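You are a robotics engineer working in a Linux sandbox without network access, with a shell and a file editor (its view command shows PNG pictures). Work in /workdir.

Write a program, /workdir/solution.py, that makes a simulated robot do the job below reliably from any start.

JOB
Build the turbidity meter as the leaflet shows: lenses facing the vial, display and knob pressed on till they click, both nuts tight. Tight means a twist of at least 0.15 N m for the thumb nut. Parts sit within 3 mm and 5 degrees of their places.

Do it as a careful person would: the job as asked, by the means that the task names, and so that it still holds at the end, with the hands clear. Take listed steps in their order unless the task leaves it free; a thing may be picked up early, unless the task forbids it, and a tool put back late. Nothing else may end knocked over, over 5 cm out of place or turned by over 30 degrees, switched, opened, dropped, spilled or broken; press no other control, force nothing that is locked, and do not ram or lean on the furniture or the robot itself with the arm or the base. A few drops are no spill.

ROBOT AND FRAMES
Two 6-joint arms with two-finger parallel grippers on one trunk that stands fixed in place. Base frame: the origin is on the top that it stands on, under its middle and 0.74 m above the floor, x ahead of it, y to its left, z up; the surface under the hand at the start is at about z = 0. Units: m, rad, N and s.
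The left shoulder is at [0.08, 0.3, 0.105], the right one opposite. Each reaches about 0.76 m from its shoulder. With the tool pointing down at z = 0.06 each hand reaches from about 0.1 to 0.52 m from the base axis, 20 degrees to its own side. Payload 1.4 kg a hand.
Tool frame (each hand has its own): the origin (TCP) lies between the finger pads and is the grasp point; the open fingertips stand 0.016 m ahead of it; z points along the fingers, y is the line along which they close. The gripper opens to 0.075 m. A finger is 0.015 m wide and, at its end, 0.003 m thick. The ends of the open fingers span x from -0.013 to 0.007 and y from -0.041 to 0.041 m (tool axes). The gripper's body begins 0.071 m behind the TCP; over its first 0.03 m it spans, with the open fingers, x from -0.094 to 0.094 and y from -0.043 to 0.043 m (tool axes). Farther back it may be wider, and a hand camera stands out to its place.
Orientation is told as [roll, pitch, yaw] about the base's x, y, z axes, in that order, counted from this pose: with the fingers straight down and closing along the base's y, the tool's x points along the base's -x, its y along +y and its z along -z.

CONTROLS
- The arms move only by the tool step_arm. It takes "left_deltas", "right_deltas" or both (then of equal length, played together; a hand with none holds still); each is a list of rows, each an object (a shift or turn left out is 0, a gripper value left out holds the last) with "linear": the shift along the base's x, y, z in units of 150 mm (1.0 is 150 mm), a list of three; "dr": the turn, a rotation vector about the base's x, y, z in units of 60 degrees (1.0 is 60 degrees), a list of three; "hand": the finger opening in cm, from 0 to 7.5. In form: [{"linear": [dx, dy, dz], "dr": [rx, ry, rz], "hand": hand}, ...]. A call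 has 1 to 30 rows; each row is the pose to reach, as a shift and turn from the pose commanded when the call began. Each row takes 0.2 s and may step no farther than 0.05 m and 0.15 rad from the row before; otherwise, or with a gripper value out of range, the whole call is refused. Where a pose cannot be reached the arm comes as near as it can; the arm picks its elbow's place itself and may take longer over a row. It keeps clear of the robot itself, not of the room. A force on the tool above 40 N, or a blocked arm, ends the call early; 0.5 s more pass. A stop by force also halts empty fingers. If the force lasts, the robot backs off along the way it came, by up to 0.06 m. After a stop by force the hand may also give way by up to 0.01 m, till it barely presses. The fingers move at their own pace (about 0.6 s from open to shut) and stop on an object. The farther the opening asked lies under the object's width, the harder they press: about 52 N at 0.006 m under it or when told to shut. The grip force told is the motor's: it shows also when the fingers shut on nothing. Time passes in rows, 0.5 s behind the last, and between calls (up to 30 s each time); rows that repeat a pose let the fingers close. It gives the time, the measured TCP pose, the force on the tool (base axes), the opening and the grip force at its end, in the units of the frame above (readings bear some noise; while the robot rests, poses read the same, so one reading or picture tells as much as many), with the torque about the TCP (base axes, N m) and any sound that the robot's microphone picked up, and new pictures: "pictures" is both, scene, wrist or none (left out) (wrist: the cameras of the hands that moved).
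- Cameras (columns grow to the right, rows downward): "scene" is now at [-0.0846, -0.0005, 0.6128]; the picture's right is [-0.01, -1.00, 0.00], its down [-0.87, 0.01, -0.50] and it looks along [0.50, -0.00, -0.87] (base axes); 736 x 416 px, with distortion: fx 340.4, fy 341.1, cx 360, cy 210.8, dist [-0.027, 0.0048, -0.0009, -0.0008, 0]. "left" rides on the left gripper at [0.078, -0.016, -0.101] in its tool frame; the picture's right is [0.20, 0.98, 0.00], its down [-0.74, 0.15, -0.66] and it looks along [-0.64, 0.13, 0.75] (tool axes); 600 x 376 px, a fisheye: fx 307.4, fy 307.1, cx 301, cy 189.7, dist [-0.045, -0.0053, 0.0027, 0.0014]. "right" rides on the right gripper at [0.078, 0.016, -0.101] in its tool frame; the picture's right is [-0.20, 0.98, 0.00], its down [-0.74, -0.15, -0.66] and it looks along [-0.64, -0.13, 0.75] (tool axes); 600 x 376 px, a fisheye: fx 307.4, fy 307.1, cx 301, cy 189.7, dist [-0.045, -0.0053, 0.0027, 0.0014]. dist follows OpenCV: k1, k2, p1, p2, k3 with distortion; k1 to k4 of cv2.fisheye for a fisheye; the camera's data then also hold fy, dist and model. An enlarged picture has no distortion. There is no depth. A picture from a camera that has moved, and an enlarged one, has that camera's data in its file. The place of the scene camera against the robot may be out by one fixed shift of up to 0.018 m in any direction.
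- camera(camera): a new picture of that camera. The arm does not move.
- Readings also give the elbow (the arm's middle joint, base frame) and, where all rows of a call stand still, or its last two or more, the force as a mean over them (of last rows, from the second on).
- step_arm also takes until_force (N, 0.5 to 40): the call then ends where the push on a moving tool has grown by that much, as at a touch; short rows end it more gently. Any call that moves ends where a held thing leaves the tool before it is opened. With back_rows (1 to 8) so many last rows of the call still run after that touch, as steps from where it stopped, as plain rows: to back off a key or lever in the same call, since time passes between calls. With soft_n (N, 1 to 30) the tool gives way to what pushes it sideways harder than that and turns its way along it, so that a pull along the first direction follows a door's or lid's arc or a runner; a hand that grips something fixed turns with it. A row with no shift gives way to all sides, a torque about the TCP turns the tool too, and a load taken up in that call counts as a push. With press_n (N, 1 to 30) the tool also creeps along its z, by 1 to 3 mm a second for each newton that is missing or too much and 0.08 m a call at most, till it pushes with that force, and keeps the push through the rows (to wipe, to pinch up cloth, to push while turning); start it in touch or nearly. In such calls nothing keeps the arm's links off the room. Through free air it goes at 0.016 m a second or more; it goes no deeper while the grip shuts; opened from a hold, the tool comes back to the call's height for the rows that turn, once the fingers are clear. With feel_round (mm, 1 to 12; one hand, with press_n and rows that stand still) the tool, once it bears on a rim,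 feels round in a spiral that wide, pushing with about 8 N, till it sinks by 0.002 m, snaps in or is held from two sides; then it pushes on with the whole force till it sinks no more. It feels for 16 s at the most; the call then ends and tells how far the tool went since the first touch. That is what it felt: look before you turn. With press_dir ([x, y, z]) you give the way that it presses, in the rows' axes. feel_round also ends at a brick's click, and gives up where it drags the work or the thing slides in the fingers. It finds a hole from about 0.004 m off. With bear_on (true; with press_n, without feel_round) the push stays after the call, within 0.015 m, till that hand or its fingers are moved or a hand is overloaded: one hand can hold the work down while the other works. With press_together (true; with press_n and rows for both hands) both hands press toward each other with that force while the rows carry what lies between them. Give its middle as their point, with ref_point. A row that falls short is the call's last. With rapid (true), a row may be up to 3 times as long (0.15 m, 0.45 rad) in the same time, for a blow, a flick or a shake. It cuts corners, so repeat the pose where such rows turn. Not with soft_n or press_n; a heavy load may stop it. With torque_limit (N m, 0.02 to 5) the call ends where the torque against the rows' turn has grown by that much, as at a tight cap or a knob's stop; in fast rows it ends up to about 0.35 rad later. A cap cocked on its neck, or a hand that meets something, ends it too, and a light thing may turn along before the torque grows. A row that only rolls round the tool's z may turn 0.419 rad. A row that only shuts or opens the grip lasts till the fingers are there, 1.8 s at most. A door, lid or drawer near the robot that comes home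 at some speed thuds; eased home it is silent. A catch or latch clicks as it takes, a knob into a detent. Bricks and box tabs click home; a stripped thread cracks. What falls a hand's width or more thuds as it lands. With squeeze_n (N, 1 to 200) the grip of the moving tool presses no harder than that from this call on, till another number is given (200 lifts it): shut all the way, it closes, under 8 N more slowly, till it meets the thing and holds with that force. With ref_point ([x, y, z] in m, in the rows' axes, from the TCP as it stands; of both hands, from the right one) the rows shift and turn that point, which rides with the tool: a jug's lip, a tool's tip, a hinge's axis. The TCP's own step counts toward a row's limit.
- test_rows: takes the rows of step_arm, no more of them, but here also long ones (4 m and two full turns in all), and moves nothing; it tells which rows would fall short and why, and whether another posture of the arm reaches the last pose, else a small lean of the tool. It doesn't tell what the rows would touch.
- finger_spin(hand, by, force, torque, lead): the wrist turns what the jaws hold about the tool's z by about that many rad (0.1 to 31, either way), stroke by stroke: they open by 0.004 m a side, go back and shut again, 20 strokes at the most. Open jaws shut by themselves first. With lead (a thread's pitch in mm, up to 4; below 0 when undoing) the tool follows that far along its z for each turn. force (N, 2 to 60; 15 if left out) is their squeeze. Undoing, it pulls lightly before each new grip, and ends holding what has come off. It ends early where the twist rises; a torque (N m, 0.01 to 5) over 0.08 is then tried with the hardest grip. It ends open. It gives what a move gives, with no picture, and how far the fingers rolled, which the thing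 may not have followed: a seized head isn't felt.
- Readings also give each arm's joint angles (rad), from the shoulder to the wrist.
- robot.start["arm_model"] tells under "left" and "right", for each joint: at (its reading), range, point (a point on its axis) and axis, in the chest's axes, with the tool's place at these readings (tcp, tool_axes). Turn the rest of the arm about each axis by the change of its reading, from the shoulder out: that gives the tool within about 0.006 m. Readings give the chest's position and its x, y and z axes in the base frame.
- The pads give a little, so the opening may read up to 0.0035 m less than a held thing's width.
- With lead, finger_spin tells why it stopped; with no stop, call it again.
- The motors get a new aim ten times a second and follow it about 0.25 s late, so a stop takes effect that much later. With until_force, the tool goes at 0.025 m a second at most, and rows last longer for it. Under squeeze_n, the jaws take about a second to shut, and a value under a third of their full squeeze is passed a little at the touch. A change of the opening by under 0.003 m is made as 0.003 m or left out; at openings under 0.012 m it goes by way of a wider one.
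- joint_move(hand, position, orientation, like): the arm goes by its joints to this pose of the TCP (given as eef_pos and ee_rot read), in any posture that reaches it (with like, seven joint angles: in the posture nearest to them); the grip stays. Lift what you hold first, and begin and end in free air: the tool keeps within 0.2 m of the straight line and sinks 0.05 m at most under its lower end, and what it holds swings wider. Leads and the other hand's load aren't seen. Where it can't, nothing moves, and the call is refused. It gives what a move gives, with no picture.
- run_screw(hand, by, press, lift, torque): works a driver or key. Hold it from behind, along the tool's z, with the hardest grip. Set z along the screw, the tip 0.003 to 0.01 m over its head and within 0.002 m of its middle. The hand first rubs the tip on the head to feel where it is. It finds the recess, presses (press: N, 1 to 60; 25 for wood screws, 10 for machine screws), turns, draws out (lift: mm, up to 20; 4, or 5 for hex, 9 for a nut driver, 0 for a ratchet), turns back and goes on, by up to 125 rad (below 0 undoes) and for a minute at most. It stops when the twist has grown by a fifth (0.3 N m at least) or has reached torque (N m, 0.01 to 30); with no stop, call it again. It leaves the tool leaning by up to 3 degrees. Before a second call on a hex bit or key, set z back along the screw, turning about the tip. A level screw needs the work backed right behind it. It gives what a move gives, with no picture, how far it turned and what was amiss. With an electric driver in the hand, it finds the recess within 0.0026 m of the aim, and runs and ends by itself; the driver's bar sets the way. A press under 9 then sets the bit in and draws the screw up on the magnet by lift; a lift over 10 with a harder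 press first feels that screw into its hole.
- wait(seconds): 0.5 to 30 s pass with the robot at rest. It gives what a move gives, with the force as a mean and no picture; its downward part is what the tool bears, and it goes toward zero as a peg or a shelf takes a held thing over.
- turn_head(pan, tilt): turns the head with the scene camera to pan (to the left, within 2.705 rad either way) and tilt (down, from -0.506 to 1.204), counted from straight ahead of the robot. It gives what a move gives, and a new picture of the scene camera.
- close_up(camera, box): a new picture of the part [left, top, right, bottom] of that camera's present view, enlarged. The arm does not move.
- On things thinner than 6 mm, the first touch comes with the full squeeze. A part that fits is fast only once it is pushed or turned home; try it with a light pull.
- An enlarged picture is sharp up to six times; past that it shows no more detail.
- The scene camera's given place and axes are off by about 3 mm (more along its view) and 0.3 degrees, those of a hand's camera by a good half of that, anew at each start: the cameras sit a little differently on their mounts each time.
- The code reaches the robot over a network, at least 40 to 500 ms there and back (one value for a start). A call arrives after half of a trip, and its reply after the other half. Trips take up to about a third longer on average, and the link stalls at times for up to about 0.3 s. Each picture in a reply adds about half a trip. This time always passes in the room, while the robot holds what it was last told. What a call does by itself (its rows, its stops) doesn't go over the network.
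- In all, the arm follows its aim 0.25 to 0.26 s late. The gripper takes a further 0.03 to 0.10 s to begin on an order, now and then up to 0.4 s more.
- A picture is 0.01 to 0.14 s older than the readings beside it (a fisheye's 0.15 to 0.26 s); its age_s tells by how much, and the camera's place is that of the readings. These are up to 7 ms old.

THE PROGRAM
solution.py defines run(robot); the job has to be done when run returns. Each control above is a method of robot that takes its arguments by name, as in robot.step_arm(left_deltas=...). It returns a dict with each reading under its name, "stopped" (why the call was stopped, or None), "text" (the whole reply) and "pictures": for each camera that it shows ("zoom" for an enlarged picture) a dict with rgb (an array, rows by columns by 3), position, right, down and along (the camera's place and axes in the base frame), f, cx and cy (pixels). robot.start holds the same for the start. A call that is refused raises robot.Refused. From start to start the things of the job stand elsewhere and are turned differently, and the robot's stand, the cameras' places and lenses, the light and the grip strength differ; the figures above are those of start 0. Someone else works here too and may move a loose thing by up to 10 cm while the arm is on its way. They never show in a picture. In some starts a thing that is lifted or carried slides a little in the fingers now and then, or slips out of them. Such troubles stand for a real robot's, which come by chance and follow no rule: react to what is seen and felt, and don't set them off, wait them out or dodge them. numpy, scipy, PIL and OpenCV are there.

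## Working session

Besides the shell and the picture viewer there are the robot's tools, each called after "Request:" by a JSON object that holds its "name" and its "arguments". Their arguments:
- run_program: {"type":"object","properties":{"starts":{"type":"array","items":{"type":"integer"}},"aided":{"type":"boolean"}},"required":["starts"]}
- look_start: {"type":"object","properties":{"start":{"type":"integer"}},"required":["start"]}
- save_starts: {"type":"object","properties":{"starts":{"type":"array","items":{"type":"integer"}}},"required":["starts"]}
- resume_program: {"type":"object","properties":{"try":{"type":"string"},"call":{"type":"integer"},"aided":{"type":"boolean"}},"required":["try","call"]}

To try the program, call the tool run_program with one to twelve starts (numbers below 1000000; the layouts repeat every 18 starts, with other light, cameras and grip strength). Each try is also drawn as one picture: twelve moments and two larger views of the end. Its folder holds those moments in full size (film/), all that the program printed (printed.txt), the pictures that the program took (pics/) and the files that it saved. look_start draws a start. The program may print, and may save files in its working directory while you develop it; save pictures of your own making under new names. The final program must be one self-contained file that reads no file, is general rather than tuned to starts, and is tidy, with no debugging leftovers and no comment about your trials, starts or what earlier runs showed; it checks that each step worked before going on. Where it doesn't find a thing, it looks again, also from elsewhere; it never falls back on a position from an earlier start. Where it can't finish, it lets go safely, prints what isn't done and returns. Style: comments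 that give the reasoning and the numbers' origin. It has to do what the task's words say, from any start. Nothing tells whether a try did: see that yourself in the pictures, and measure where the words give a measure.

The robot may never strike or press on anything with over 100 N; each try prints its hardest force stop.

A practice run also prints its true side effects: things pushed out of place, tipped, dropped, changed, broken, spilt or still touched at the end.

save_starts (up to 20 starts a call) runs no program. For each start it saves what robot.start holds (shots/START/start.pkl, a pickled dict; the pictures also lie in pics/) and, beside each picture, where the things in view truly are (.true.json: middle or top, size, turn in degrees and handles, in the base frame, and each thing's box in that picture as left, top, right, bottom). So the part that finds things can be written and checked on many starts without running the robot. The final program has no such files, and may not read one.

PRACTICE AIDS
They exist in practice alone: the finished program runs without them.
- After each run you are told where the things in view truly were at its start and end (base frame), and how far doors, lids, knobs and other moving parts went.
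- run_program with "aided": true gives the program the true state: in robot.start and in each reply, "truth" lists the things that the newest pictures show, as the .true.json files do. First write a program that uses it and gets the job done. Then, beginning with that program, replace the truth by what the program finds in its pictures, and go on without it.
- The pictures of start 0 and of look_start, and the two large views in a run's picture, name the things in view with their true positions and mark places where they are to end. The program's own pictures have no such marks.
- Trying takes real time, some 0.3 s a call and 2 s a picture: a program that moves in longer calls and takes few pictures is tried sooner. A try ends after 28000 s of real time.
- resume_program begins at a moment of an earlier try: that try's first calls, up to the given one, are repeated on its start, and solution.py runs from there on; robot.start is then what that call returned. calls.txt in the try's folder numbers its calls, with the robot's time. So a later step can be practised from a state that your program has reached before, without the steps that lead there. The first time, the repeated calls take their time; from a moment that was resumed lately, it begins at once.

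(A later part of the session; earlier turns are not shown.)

Request:
{"name": "run_program", "arguments": {"starts": [50,51,52,53,1012,1800,2702,3607,45009,540010,6312,7205]}}

```text
start 50: the program ran to its end; ended at 1461 s after 733 calls; force stops 0; side effects: none; picture: runs/036_start50/film.png
truly, at the start (base frame, m): meter chassis middle [0.204, 0.044, 0.032], turned -165.0 degrees; optics block middle [0.483, 0.158, 0.01], turned 176.0 degrees; lamp card middle [0.291, -0.071, 0.017], turned -47.0 degrees; beam sensor card middle [0.229, -0.06, 0.017], turned -99.0 degrees; scatter sensor card middle [0.411, -0.006, 0.017], turned -98.0 degrees; main board middle [0.229, -0.183, 0.025], turned 94.0 degrees; battery pack middle [0.554, -0.426, 0.011], turned -169.0 degrees; meter cover middle [0.364, -0.246, 0.023], turned 120.0 degrees; measuring vial middle [0.194, 0.157, 0.031], turned 83.0 degrees; light hood middle [0.431, 0.054, 0.017], turned 47.0 degrees; display module middle [0.437, -0.386, 0.007], turned -111.0 degrees; thumb nut middle [0.414, -0.087, 0.009], turned -17.0 degrees; thumb nut middle [0.39, -0.478, 0.009], turned 178.0 degrees; reading knob middle [0.271, -0.45, 0.009], turned -49.0 degrees; meter leaflet middle [0.598, -0.134, 0.133], turned -86.0 degrees; knurled rotor nut middle [0.37, -0.655, 0.007], turned 90.0 degrees
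truly, at the end (base frame, m): meter chassis middle [0.204, 0.044, 0.032], turned -164.0 degrees; main board middle [0.186, 0.039, 0.037], turned -164.0 degrees; meter cover middle [0.203, 0.044, 0.035], turned -165.0 degrees; light hood middle [0.247, 0.062, 0.068], turned -63.0 degrees; display module middle [0.196, 0.042, 0.04], turned -165.0 degrees; thumb nut middle [0.116, 0.019, 0.06], turned 100.0 degrees; thumb nut middle [0.291, 0.068, 0.06], turned 34.0 degrees; reading knob middle [0.167, 0.034, 0.061], turned 46.0 degrees; rotor plate middle [0.28, -0.67, 0.004], turned -95.0 degrees; pump rotor middle [0.275, -0.76, 0.016], turned -84.0 degrees; nylon roller middle [0.36, -0.72, 0.009], turned -90.0 degrees; knurled rotor nut middle [0.37, -0.655, 0.007], turned 90.0 degrees; nylon roller middle [0.36, -0.78, 0.009], turned -90.0 degrees
block: the block is not where it was
vial: the vial is not where it was
The meter is built.

start 51: the program ran to its end; ended at 1218 s after 837 calls; force stops 0; side effects: none; picture: runs/036_start51/film.png
truly, at the start (base frame, m): meter chassis middle [0.139, -0.144, 0.032], turned -6.0 degrees; optics block middle [0.146, 0.11, 0.01], turned 117.0 degrees; lamp card middle [0.317, 0.03, 0.017], turned -55.0 degrees; beam sensor card middle [0.354, -0.02, 0.017], turned -96.0 degrees; scatter sensor card middle [0.325, 0.164, 0.017], turned -87.0 degrees; main board middle [0.389, -0.35, 0.025], turned -53.0 degrees; battery pack middle [0.339, -0.511, 0.011], turned 126.0 degrees; meter cover middle [0.405, -0.15, 0.023], turned -90.0 degrees; measuring vial middle [0.48, -0.162, 0.031], turned 27.0 degrees; light hood middle [0.268, 0.164, 0.017], turned 82.0 degrees; display module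 middle [0.244, -0.225, 0.007], turned -4.0 degrees; thumb nut middle [0.19, -0.304, 0.009], turned -92.0 degrees; thumb nut middle [0.341, -0.277, 0.009], turned -115.0 degrees; reading knob middle [0.326, -0.195, 0.009], turned 20.0 degrees; meter leaflet middle [0.623, -0.213, 0.133], turned -89.0 degrees; knurled rotor nut middle [0.37, -0.655, 0.007], turned 90.0 degrees
truly, at the end (base frame, m): meter chassis middle [0.138, -0.145, 0.032], turned -6.0 degrees; main board middle [0.156, -0.147, 0.037], turned -6.0 degrees; meter cover middle [0.139, -0.145, 0.035], turned -6.0 degrees; light hood middle [0.09, -0.147, 0.068], turned -19.0 degrees; display module middle [0.146, -0.146, 0.04], turned -6.0 degrees; thumb nut middle [0.048, -0.136, 0.06], turned 25.0 degrees; thumb nut middle [0.229, -0.154, 0.06], turned -39.0 degrees; reading knob middle [0.176, -0.15, 0.061], turned 155.0 degrees; pump rotor middle [0.275, -0.76, 0.016], turned -84.0 degrees; rotor plate middle [0.28, -0.67, 0.004], turned -95.0 degrees
nut: the hand was stopped beside the nut
The meter is built.

start 52: the program ran to its end; ended at 1495 s after 786 calls; force stops 0; side effects: none; picture: runs/036_start52/film.png
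truly, at the start (base frame, m): meter chassis middle [0.304, 0.079, 0.032], turned 14.0 degrees; optics block middle [0.456, 0.279, 0.01], turned 170.0 degrees; lamp card middle [0.397, 0.228, 0.017], turned -58.0 degrees; beam sensor card middle [0.286, 0.284, 0.017], turned -121.0 degrees; scatter sensor card middle [0.472, 0.223, 0.017], turned -105.0 degrees; main board middle [0.114, 0.017, 0.025], turned -36.0 degrees; battery pack middle [0.402, -0.035, 0.011], turned -72.0 degrees; meter cover middle [0.402, -0.254, 0.023], turned 1.0 degrees; measuring vial middle [0.45, 0.17, 0.031], turned -60.0 degrees; light hood middle [0.217, 0.212, 0.017], turned 129.0 degrees; display module middle [0.244, -0.141, 0.007], turned 149.0 degrees; thumb nut middle [0.244, -0.289, 0.009], turned -9.0 degrees; thumb nut middle [0.119, -0.107, 0.009], turned -6.0 degrees; reading knob middle [0.391, -0.141, 0.009], turned 158.0 degrees; knurled rotor nut middle [0.37, -0.455, 0.007], turned 90.0 degrees; rotor plate middle [0.28, -0.47, 0.004], turned -95.0 degrees
truly, at the end (base frame, m): meter chassis middle [0.303, 0.08, 0.032], turned 14.0 degrees; main board middle [0.321, 0.085, 0.037], turned 15.0 degrees; meter cover middle [0.302, 0.08, 0.035], turned 15.0 degrees; light hood middle [0.257, 0.061, 0.068], turned 31.0 degrees; display module middle [0.311, 0.082, 0.04], turned 16.0 degrees; thumb nut middle [0.391, 0.103, 0.06], turned 106.0 degrees; thumb nut middle [0.215, 0.057, 0.06], turned -28.0 degrees; reading knob middle [0.34, 0.09, 0.061], turned 152.0 degrees; pump rotor middle [0.275, -0.56, 0.016], turned -84.0 degrees; rotor plate middle [0.28, -0.47, 0.004], turned -95.0 degrees
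board: the board is not where it was
The meter is built.

start 53: the program ran to its end; ended at 1609 s after 698 calls; force stops 0; side effects: none; picture: runs/036_start53/film.png
truly, at the start (base frame, m): meter chassis middle [0.301, -0.015, 0.032], turned -83.0 degrees; optics block middle [0.189, -0.162, 0.01], turned 62.0 degrees; lamp card middle [0.292, 0.152, 0.017], turned -89.0 degrees; beam sensor card middle [0.29, 0.203, 0.017], turned -83.0 degrees; scatter sensor card middle [0.469, 0.124, 0.017], turned -117.0 degrees; main board middle [0.346, -0.374, 0.025], turned -142.0 degrees; battery pack middle [0.206, -0.037, 0.011], turned -144.0 degrees; meter cover middle [0.433, -0.068, 0.023], turned 68.0 degrees; measuring vial middle [0.426, 0.131, 0.031], turned 87.0 degrees; light hood middle [0.502, 0.255, 0.017], turned 88.0 degrees; display module middle [0.308, -0.224, 0.007], turned 119.0 degrees; thumb nut middle [0.052, -0.146, 0.009], turned 28.0 degrees; thumb nut middle [0.443, -0.318, 0.009], turned -69.0 degrees; reading knob middle [0.398, -0.203, 0.009], turned -131.0 degrees; knurled rotor nut middle [0.37, -0.555, 0.007], turned 90.0 degrees; rotor plate middle [0.28, -0.57, 0.004], turned -95.0 degrees
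truly, at the end (base frame, m): meter chassis middle [0.301, -0.015, 0.032], turned -84.0 degrees; meter cover middle [0.3, -0.014, 0.035], turned -83.0 degrees; light hood middle [0.288, 0.033, 0.068], turned -35.0 degrees; display module middle [0.302, -0.023, 0.04], turned -83.0 degrees; thumb nut middle [0.291, 0.075, 0.06], turned 167.0 degrees; thumb nut middle [0.311, -0.105, 0.06], turned 25.0 degrees; reading knob middle [0.305, -0.052, 0.061], turned -173.0 degrees; pump rotor middle [0.275, -0.66, 0.016], turned -84.0 degrees; rotor plate middle [0.28, -0.57, 0.004], turned -95.0 degrees
battery: the battery is not where it was
The meter is built.

start 1012: the program ran to its end; ended at 1465 s after 941 calls; force stops 0; side effects: none; picture: runs/036_start1012/film.png
truly, at the start (base frame, m): meter chassis middle [0.243, 0.356, 0.032], turned -105.0 degrees; optics block middle [0.125, 0.185, 0.01], turned 169.0 degrees; lamp card middle [0.406, 0.222, 0.017], turned -109.0 degrees; beam sensor card middle [0.367, 0.169, 0.017], turned -67.0 degrees; scatter sensor card middle [0.493, 0.272, 0.017], turned -48.0 degrees; main board middle [0.127, -0.014, 0.025], turned 0.0 degrees; battery pack middle [0.309, 0.145, 0.011], turned -8.0 degrees; meter cover middle [0.375, -0.024, 0.023], turned -93.0 degrees; measuring vial middle [0.209, 0.217, 0.031], turned -168.0 degrees; light hood middle [0.46, 0.165, 0.017], turned 102.0 degrees; display module middle [0.401, -0.166, 0.007], turned -73.0 degrees; thumb nut middle [0.263, 0.031, 0.009], turned -134.0 degrees; thumb nut middle [0.241, -0.21, 0.009], turned -151.0 degrees; reading knob middle [0.197, -0.108, 0.009], turned -144.0 degrees; knurled rotor nut middle [0.37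, -0.455, 0.007], turned 90.0 degrees; rotor plate middle [0.28, -0.47, 0.004], turned -95.0 degrees
truly, at the end (base frame, m): meter chassis middle [0.243, 0.355, 0.032], turned -105.0 degrees; meter cover middle [0.243, 0.356, 0.035], turned -105.0 degrees; light hood middle [0.249, 0.404, 0.068], turned -129.0 degrees; display module middle [0.241, 0.348, 0.04], turned -105.0 degrees; thumb nut middle [0.267, 0.443, 0.06], turned -25.0 degrees; thumb nut middle [0.219, 0.267, 0.06], turned -35.0 degrees; reading knob middle [0.233, 0.319, 0.061], turned -9.0 degrees; pump rotor middle [0.275, -0.56, 0.016], turned -84.0 degrees; rotor plate middle [0.28, -0.47, 0.004], turned -95.0 degrees
The meter is built.

start 1800: the program ran to its end; ended at 1157 s after 687 calls; force stops 0; side effects: none; picture: runs/036_start1800/film.png
truly, at the start (base frame, m): meter chassis middle [0.188, 0.105, 0.032], turned -23.0 degrees; optics block middle [0.297, 0.332, 0.01], turned 41.0 degrees; lamp card middle [0.328, 0.13, 0.017], turned -111.0 degrees; beam sensor card middle [0.388, 0.253, 0.017], turned -73.0 degrees; scatter sensor card middle [0.229, 0.201, 0.017], turned -61.0 degrees; main board middle [0.312, -0.271, 0.025], turned -172.0 degrees; battery pack middle [0.255, -0.147, 0.011], turned 31.0 degrees; meter cover middle [0.449, 0.11, 0.023], turned 83.0 degrees; measuring vial middle [0.183, 0.32, 0.031], turned -134.0 degrees; light hood middle [0.458, 0.287, 0.017], turned 70.0 degrees; display module middle [0.368, -0.024, 0.007], turned 88.0 degrees; thumb nut middle [0.314, -0.015, 0.009], turned 43.0 degrees; thumb nut middle [0.395, -0.331, 0.009], turned -11.0 degrees; reading knob middle [0.356, -0.199, 0.009],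 turned -177.0 degrees; knurled rotor nut middle [0.37, -0.455, 0.007], turned 90.0 degrees; rotor plate middle [0.28, -0.47, 0.004], turned -95.0 degrees
truly, at the end (base frame, m): meter chassis middle [0.188, 0.105, 0.032], turned -23.0 degrees; main board middle [0.204, 0.099, 0.037], turned -23.0 degrees; meter cover middle [0.187, 0.106, 0.035], turned -23.0 degrees; light hood middle [0.14, 0.12, 0.068], turned -69.0 degrees; display module middle [0.195, 0.103, 0.04], turned -23.0 degrees; thumb nut middle [0.271, 0.069, 0.06], turned 59.0 degrees; thumb nut middle [0.104, 0.141, 0.06], turned -97.0 degrees; reading knob middle [0.222, 0.091, 0.061], turned 59.0 degrees; pump rotor middle [0.275, -0.56, 0.016], turned -84.0 degrees; rotor plate middle [0.28, -0.47, 0.004], turned -95.0 degrees; nylon roller middle [0.36, -0.58, 0.009], turned -90.0 degrees; nylon roller middle [0.36, -0.52, 0.009], turned -90.0 degrees
The meter is built.

start 2702: the program ran to its end; ended at 1361 s after 593 calls; force stops 0; side effects: none; picture: runs/036_start2702/film.png
truly, at the start (base frame, m): meter chassis middle [0.252, -0.018, 0.032], turned 22.0 degrees; optics block middle [0.173, 0.249, 0.01], turned 110.0 degrees; lamp card middle [0.36, 0.083, 0.017], turned -115.0 degrees; beam sensor card middle [0.333, 0.127, 0.017], turned -113.0 degrees; scatter sensor card middle [0.354, 0.217, 0.017], turned -108.0 degrees; main board middle [0.245, -0.477, 0.025], turned -4.0 degrees; battery pack middle [0.362, -0.189, 0.011], turned 2.0 degrees; meter cover middle [0.44, -0.002, 0.023], turned -97.0 degrees; measuring vial middle [0.178, 0.116, 0.031], turned -26.0 degrees; light hood middle [0.452, 0.206, 0.017], turned -105.0 degrees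; display module middle [0.44, -0.267, 0.007], turned 66.0 degrees; thumb nut middle [0.227, -0.149, 0.009], turned 134.0 degrees; thumb nut middle [0.46, -0.21, 0.009], turned -141.0 degrees; reading knob middle [0.271, -0.184, 0.009], turned 101.0 degrees; knurled rotor nut middle [0.37, -0.555, 0.007], turned 90.0 degrees; rotor plate middle [0.28, -0.57, 0.004], turned -95.0 degrees
truly, at the end (base frame, m): meter chassis middle [0.253, -0.018, 0.032], turned 22.0 degrees; main board middle [0.269, -0.012, 0.037], turned 22.0 degrees; meter cover middle [0.252, -0.018, 0.035], turned 22.0 degrees; light hood middle [0.21, -0.042, 0.068], turned 60.0 degrees; display module middle [0.26, -0.016, 0.04], turned 23.0 degrees; thumb nut middle [0.168, -0.053, 0.06], turned 122.0 degrees; thumb nut middle [0.337, 0.016, 0.06], turned 81.0 degrees; reading knob middle [0.287, -0.004, 0.061], turned 44.0 degrees; pump rotor middle [0.275, -0.66, 0.016], turned -84.0 degrees; rotor plate middle [0.28, -0.57, 0.004], turned -95.0 degrees; nylon roller middle [0.36, -0.68, 0.009], turned -90.0 degrees; nylon roller middle [0.36, -0.62, 0.009], turned -90.0 degrees; knurled rotor nut middle [0.37, -0.555, 0.007], turned 90.0 degrees
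The meter is built.

start 3607: the program ran to its end; ended at 1239 s after 769 calls; force stops 0; side effects: none; picture: runs/036_start3607/film.png
truly, at the start (base frame, m): meter chassis middle [0.299, 0.175, 0.032], turned -89.0 degrees; optics block middle [0.482, 0.443, 0.01], turned -107.0 degrees; lamp card middle [0.235, 0.316, 0.017], turned -50.0 degrees; beam sensor card middle [0.241, 0.262, 0.017], turned -91.0 degrees; scatter sensor card middle [0.274, 0.318, 0.017], turned -116.0 degrees; main board middle [0.377, -0.119, 0.025], turned 97.0 degrees; battery pack middle [0.476, 0.161, 0.011], turned 161.0 degrees; meter cover middle [0.405, 0.154, 0.023], turned -93.0 degrees; measuring vial middle [0.369, 0.464, 0.031], turned 134.0 degrees; light hood middle [0.446, 0.308, 0.017], turned 159.0 degrees; display module middle [0.197, 0.202, 0.007], turned 169.0 degrees; thumb nut middle [0.142, 0.038, 0.009], turned 146.0 degrees; thumb nut middle [0.226, 0.046, 0.009], turned 76.0 degrees; reading knob middle [0.333, 0.007, 0.009], turned -180.0 degrees; knurled rotor nut middle [0.37, -0.355, 0.007], turned 90.0 degrees; nylon roller middle [0.42, -0.42, 0.009], turned -90.0 degrees
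truly, at the end (base frame, m): meter chassis middle [0.298, 0.176, 0.032], turned -89.0 degrees; main board middle [0.298, 0.158, 0.037], turned -89.0 degrees; meter cover middle [0.298, 0.176, 0.035], turned -90.0 degrees; light hood middle [0.292, 0.223, 0.068], turned 56.0 degrees; display module middle [0.298, 0.168, 0.04], turned -90.0 degrees; thumb nut middle [0.299, 0.085, 0.06], turned 81.0 degrees; thumb nut middle [0.298, 0.267, 0.06], turned 87.0 degrees; reading knob middle [0.298, 0.138, 0.061], turned -130.0 degrees; rotor guard middle [0.29, -0.865, 0.012], turned 90.0 degrees; pump rotor middle [0.275, -0.46, 0.016], turned -84.0 degrees
battery: the battery cannot be brought home as it is held
nut: the nut is not where it was
The meter is built.

start 45009: the program ran to its end; ended at 1314 s after 726 calls; force stops 0; side effects: none; picture: runs/036_start45009/film.png
truly, at the start (base frame, m): meter chassis middle [0.157, 0.082, 0.032], turned -175.0 degrees; optics block middle [0.229, 0.311, 0.01], turned 65.0 degrees; lamp card middle [0.235, 0.235, 0.017], turned -47.0 degrees; beam sensor card middle [0.311, 0.188, 0.017], turned -101.0 degrees; scatter sensor card middle [0.243, 0.197, 0.017], turned -78.0 degrees; main board middle [0.318, 0.111, 0.025], turned -92.0 degrees; battery pack middle [0.413, -0.309, 0.011], turned -159.0 degrees; meter cover middle [0.357, -0.061, 0.023], turned -93.0 degrees; measuring vial middle [0.395, 0.145, 0.031], turned 89.0 degrees; light hood middle [0.421, 0.244, 0.017], turned 125.0 degrees; display module middle [0.213, -0.096, 0.007], turned -28.0 degrees; thumb nut middle [0.411, -0.213, 0.009], turned -91.0 degrees; thumb nut middle [0.523, -0.195, 0.009], turned -151.0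 degrees; reading knob middle [0.247, 0.015, 0.009], turned 97.0 degrees; knurled rotor nut middle [0.37, -0.455, 0.007], turned 90.0 degrees; rotor plate middle [0.28, -0.47, 0.004], turned -95.0 degrees
truly, at the end (base frame, m): meter chassis middle [0.158, 0.081, 0.032], turned -176.0 degrees; main board middle [0.14, 0.079, 0.037], turned -175.0 degrees; meter cover middle [0.158, 0.081, 0.035], turned -176.0 degrees; light hood middle [0.205, 0.091, 0.068], turned 138.0 degrees; display module middle [0.15, 0.08, 0.04], turned -175.0 degrees; thumb nut middle [0.067, 0.074, 0.06], turned -8.0 degrees; thumb nut middle [0.249, 0.088, 0.06], turned 73.0 degrees; reading knob middle [0.121, 0.078, 0.061], turned 82.0 degrees; pump rotor middle [0.275, -0.56, 0.016], turned -84.0 degrees; rotor plate middle [0.28, -0.47, 0.004], turned -95.0 degrees
The meter is built.

start 540010: the program ran to its end; ended at 1233 s after 834 calls; force stops 0; side effects: none; picture: runs/036_start540010/film.png
truly, at the start (base frame, m): meter chassis middle [0.169, -0.074, 0.032], turned 3.0 degrees; optics block middle [0.117, 0.032, 0.01], turned 27.0 degrees; lamp card middle [0.233, 0.156, 0.017], turned -53.0 degrees; beam sensor card middle [0.335, 0.15, 0.017], turned -73.0 degrees; scatter sensor card middle [0.206, 0.213, 0.017], turned -89.0 degrees; main board middle [0.312, -0.214, 0.025], turned -29.0 degrees; battery pack middle [0.266, 0.21, 0.011], turned 102.0 degrees; meter cover middle [0.358, -0.02, 0.023], turned -99.0 degrees; measuring vial middle [0.412, 0.137, 0.031], turned 51.0 degrees; light hood middle [0.267, 0.102, 0.017], turned 115.0 degrees; display module middle [0.274, -0.289, 0.007], turned 154.0 degrees; thumb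 nut middle [0.211, -0.287, 0.009], turned 168.0 degrees; thumb nut middle [0.204, -0.368, 0.009], turned 52.0 degrees; reading knob middle [0.127, -0.257, 0.009], turned 72.0 degrees; knurled rotor nut middle [0.32, -0.505, 0.007], turned 90.0 degrees; meter leaflet middle [0.572, -0.084, 0.133], turned -91.0 degrees
truly, at the end (base frame, m): meter chassis middle [0.169, -0.074, 0.032], turned 3.0 degrees; main board middle [0.188, -0.074, 0.037], turned 3.0 degrees; meter cover middle [0.17, -0.075, 0.035], turned 3.0 degrees; measuring vial middle [0.122, -0.084, 0.046], turned 168.0 degrees; light hood middle [0.123, -0.084, 0.068], turned -119.0 degrees; display module middle [0.178, -0.074, 0.04], turned 3.0 degrees; thumb nut middle [0.26, -0.07, 0.06], turned -111.0 degrees; thumb nut middle [0.079, -0.079, 0.06], turned 77.0 degrees; reading knob middle [0.207, -0.073, 0.061], turned 140.0 degrees; pump rotor middle [0.225, -0.61, 0.016], turned -84.0 degrees; rotor plate middle [0.23, -0.52, 0.004], turned -95.0 degrees; nylon roller middle [0.31, -0.63, 0.009], turned -90.0 degrees; nylon roller middle [0.31, -0.57, 0.009], turned -90.0 degrees; knurled rotor nut middle [0.32, -0.505, 0.007], turned 90.0 degrees; nylon roller middle [0.37, -0.63, 0.009], turned -90.0 degrees; nylon roller middle [0.37, -0.57, 0.009], turned -90.0 degrees
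The meter is built.

start 6312: the program ran to its end; ended at 1238 s after 643 calls; force stops 0; side effects: none; picture: runs/036_start6312/film.png
truly, at the start (base frame, m): meter chassis middle [0.238, 0.07, 0.032], turned 17.0 degrees; optics block middle [0.177, -0.053, 0.01], turned 169.0 degrees; lamp card middle [0.41, 0.003, 0.017], turned -113.0 degrees; beam sensor card middle [0.405, 0.108, 0.017], turned -107.0 degrees; scatter sensor card middle [0.287, 0.186, 0.017], turned -58.0 degrees; main board middle [0.214, -0.245, 0.025], turned 64.0 degrees; battery pack middle [0.266, -0.09, 0.011], turned -179.0 degrees; meter cover middle [0.378, -0.17, 0.023], turned -85.0 degrees; measuring vial middle [0.224, 0.209, 0.031], turned 8.0 degrees; light hood middle [0.286, 0.295, 0.017], turned 158.0 degrees; display module middle [0.272, -0.389, 0.007], turned 164.0 degrees; thumb nut middle [0.467, -0.261, 0.009], turned 15.0 degrees; thumb nut middle [0.518, -0.281, 0.009], turned -147.0 degrees; reading knob middle [0.075, -0.052, 0.009], turned -145.0 degrees; knurled rotor nut middle [0.37, -0.555, 0.007], turned 90.0 degrees; meter leaflet middle [0.568, 0.032, 0.133], turned -91.0 degrees
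truly, at the end (base frame, m): meter chassis middle [0.238, 0.07, 0.032], turned 17.0 degrees; main board middle [0.255, 0.075, 0.037], turned 17.0 degrees; meter cover middle [0.239, 0.07, 0.035], turned 17.0 degrees; light hood middle [0.195, 0.05, 0.068], turned 50.0 degrees; display module middle [0.246, 0.072, 0.04], turned 17.0 degrees; thumb nut middle [0.151, 0.043, 0.06], turned -167.0 degrees; thumb nut middle [0.325, 0.096, 0.06], turned -129.0 degrees; reading knob middle [0.274, 0.081, 0.061], turned -46.0 degrees; pump rotor middle [0.275, -0.66, 0.016], turned -84.0 degrees; rotor plate middle [0.28, -0.57, 0.004], turned -95.0 degrees; nylon roller middle [0.36, -0.68, 0.009], turned -90.0 degrees
The meter is built.

start 7205: the program ran to its end; ended at 1268 s after 771 calls; force stops 0; side effects: none; picture: runs/036_start7205/film.png
truly, at the start (base frame, m): meter chassis middle [0.192, 0.017, 0.032], turned -169.0 degrees; optics block middle [0.188, 0.254, 0.01], turned 16.0 degrees; lamp card middle [0.378, 0.191, 0.017], turned -66.0 degrees; beam sensor card middle [0.44, 0.209, 0.017], turned -94.0 degrees; scatter sensor card middle [0.49, 0.191, 0.017], turned -70.0 degrees; main board middle [0.374, -0.236, 0.025], turned 177.0 degrees; battery pack middle [0.28, -0.338, 0.011], turned 142.0 degrees; meter cover middle [0.405, 0.05, 0.023], turned -90.0 degrees; measuring vial middle [0.144, 0.128, 0.031], turned -16.0 degrees; light hood middle [0.31, 0.247, 0.017], turned 106.0 degrees; display module middle [0.306, 0.154, 0.007], turned 15.0 degrees; thumb nut middle [0.342, -0.041, 0.009], turned 52.0 degrees; thumb nut middle [0.392, -0.141, 0.009], turned 19.0 degrees; reading knob middle [0.481, -0.037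, 0.009], turned 174.0 degrees; knurled rotor nut middle [0.37, -0.455, 0.007], turned 90.0 degrees; rotor plate middle [0.28, -0.47, 0.004], turned -95.0 degrees
truly, at the end (base frame, m): meter chassis middle [0.192, 0.018, 0.032], turned -170.0 degrees; main board middle [0.174, 0.015, 0.037], turned -171.0 degrees; meter cover middle [0.191, 0.017, 0.035], turned -171.0 degrees; light hood middle [0.237, 0.031, 0.068], turned 172.0 degrees; display module middle [0.183, 0.017, 0.04], turned -171.0 degrees; thumb nut middle [0.102, 0.003, 0.06], turned -39.0 degrees; thumb nut middle [0.281, 0.033, 0.06], turned 45.0 degrees; reading knob middle [0.154, 0.012, 0.061], turned 104.0 degrees; pump rotor middle [0.275, -0.56, 0.016], turned -84.0 degrees; rotor plate middle [0.28, -0.47, 0.004], turned -95.0 degrees; nylon roller middle [0.36, -0.58, 0.009], turned -90.0 degrees
The meter is built.
```

```bash
cd /workdir && cmp solution.py /tmp/solution_033.py && echo same && wc -l solution.py && python3 -m py_compile solution.py && echo compiles && grep -nE "open\(|pickle|imwrite|truth|np\.load|np\.save" solution.py | head; ls runs | tail -15; ls runs/036_start7205 | head; cat runs/036_start7205/printed.txt | tail -30
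```

```text
same
2301 solution.py
compiles
035_start47
035_start48
035_start58
036_start1012
036_start1800
036_start2702
036_start3607
036_start45009
036_start50
036_start51
036_start52
036_start53
036_start540010
036_start6312
036_start7205
calls.txt
film
film.png
pics
printed.txt
solution.py
The meter is built.
```

View /workdir/runs/036_start7205/film.png

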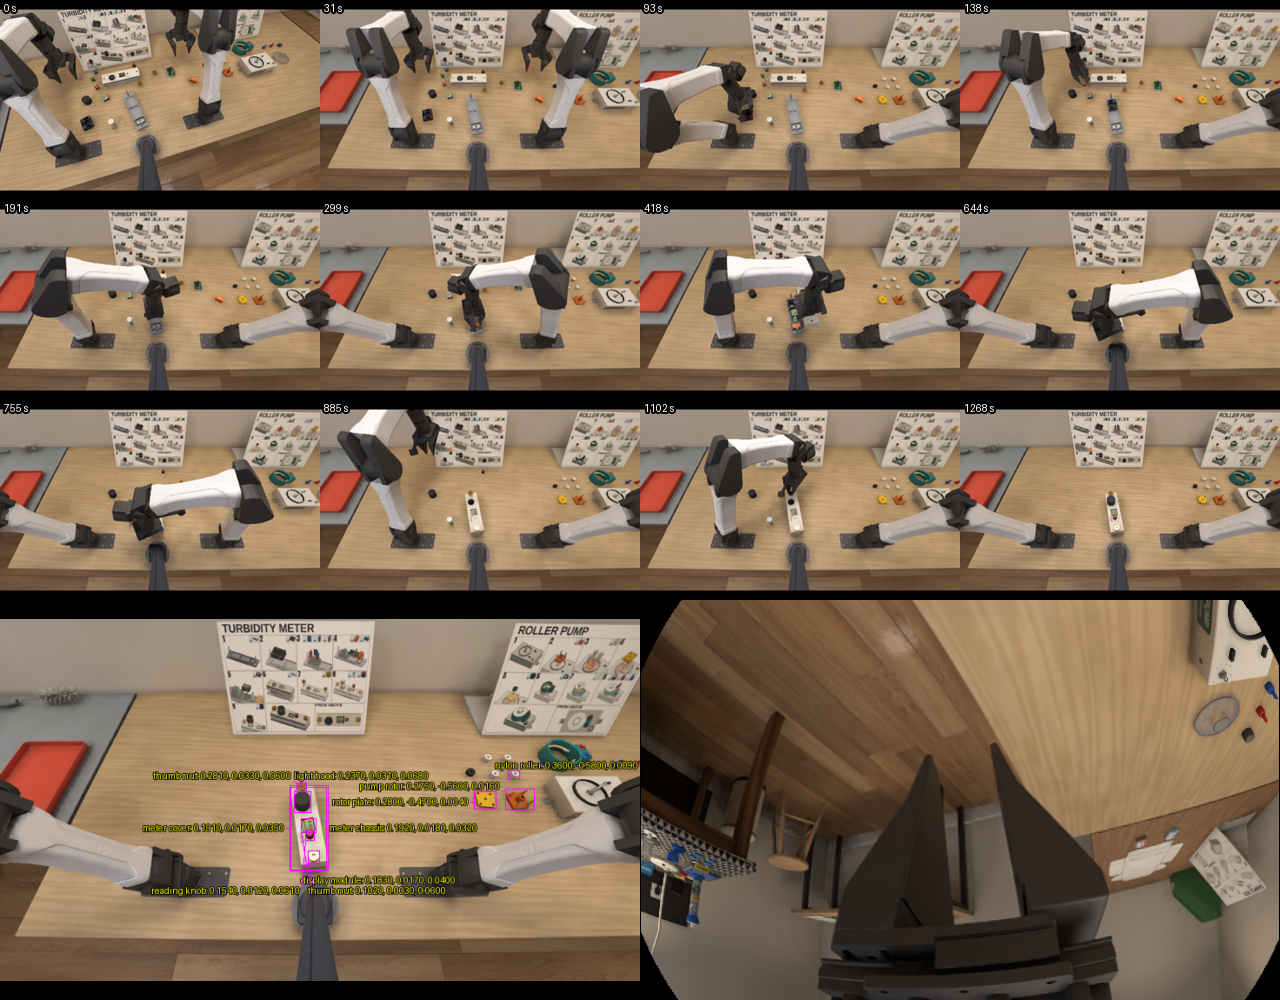

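```bash
cd /workdir && for d in runs/033_* runs/034_* runs/036_*; do echo "== $d: $(cmp -s $d/solution.py solution.py && echo final || echo OTHER)"; cat $d/printed.txt; done
```

```text
== runs/033_start36: final
The meter is built.
== runs/033_start39: final
The meter is built.
== runs/034_start37: final
display: the display is not where it was
The meter is built.
== runs/034_start38: final
The meter is built.
== runs/034_start40: final
block: the block is not where it was
block: no hand can take the block to its seat
block: no hand can take the block to its seat
block: the block is not where it was
block: the block is not where it was
block: the block is not where it was
block: the block is nowhere to be seen
Stopped: the block could not be built in
Not built in: block, lamp, beam, scatter, battery, board, display, cover, nut, nut, vial, knob, hood.
== runs/034_start41: final
The meter is built.
== runs/034_start42: final
block: the block is not where it was
The meter is built.
== runs/034_start43: final
The meter is built.
== runs/034_start44: final
The meter is built.
== runs/034_start45: final
The meter is built.
== runs/034_start46: final
knob: the right arm was stopped on its way: out of reach
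hood: the hood is not where it was
The meter is built.
== runs/034_start47: final
battery: the battery is not where it was
cover: the chassis is not where it was
The meter is built.
== runs/034_start48: final
beam: the beam cannot be brought home as it is held
cover: the cover is not where it was
The meter is built.
== runs/034_start49: final
The meter is built.
== runs/036_start1012: final
The meter is built.
== runs/036_start1800: final
The meter is built.
== runs/036_start2702: final
The meter is built.
== runs/036_start3607: final
battery: the battery cannot be brought home as it is held
nut: the nut is not where it was
The meter is built.
== runs/036_start45009: final
The meter is built.
== runs/036_start50: final
block: the block is not where it was
vial: the vial is not where it was
The meter is built.
== runs/036_start51: final
nut: the hand was stopped beside the nut
The meter is built.
== runs/036_start52: final
board: the board is not where it was
The meter is built.
== runs/036_start53: final
battery: the battery is not where it was
The meter is built.
== runs/036_start540010: final
The meter is built.
== runs/036_start6312: final
The meter is built.
== runs/036_start7205: final
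The meter is built.
```

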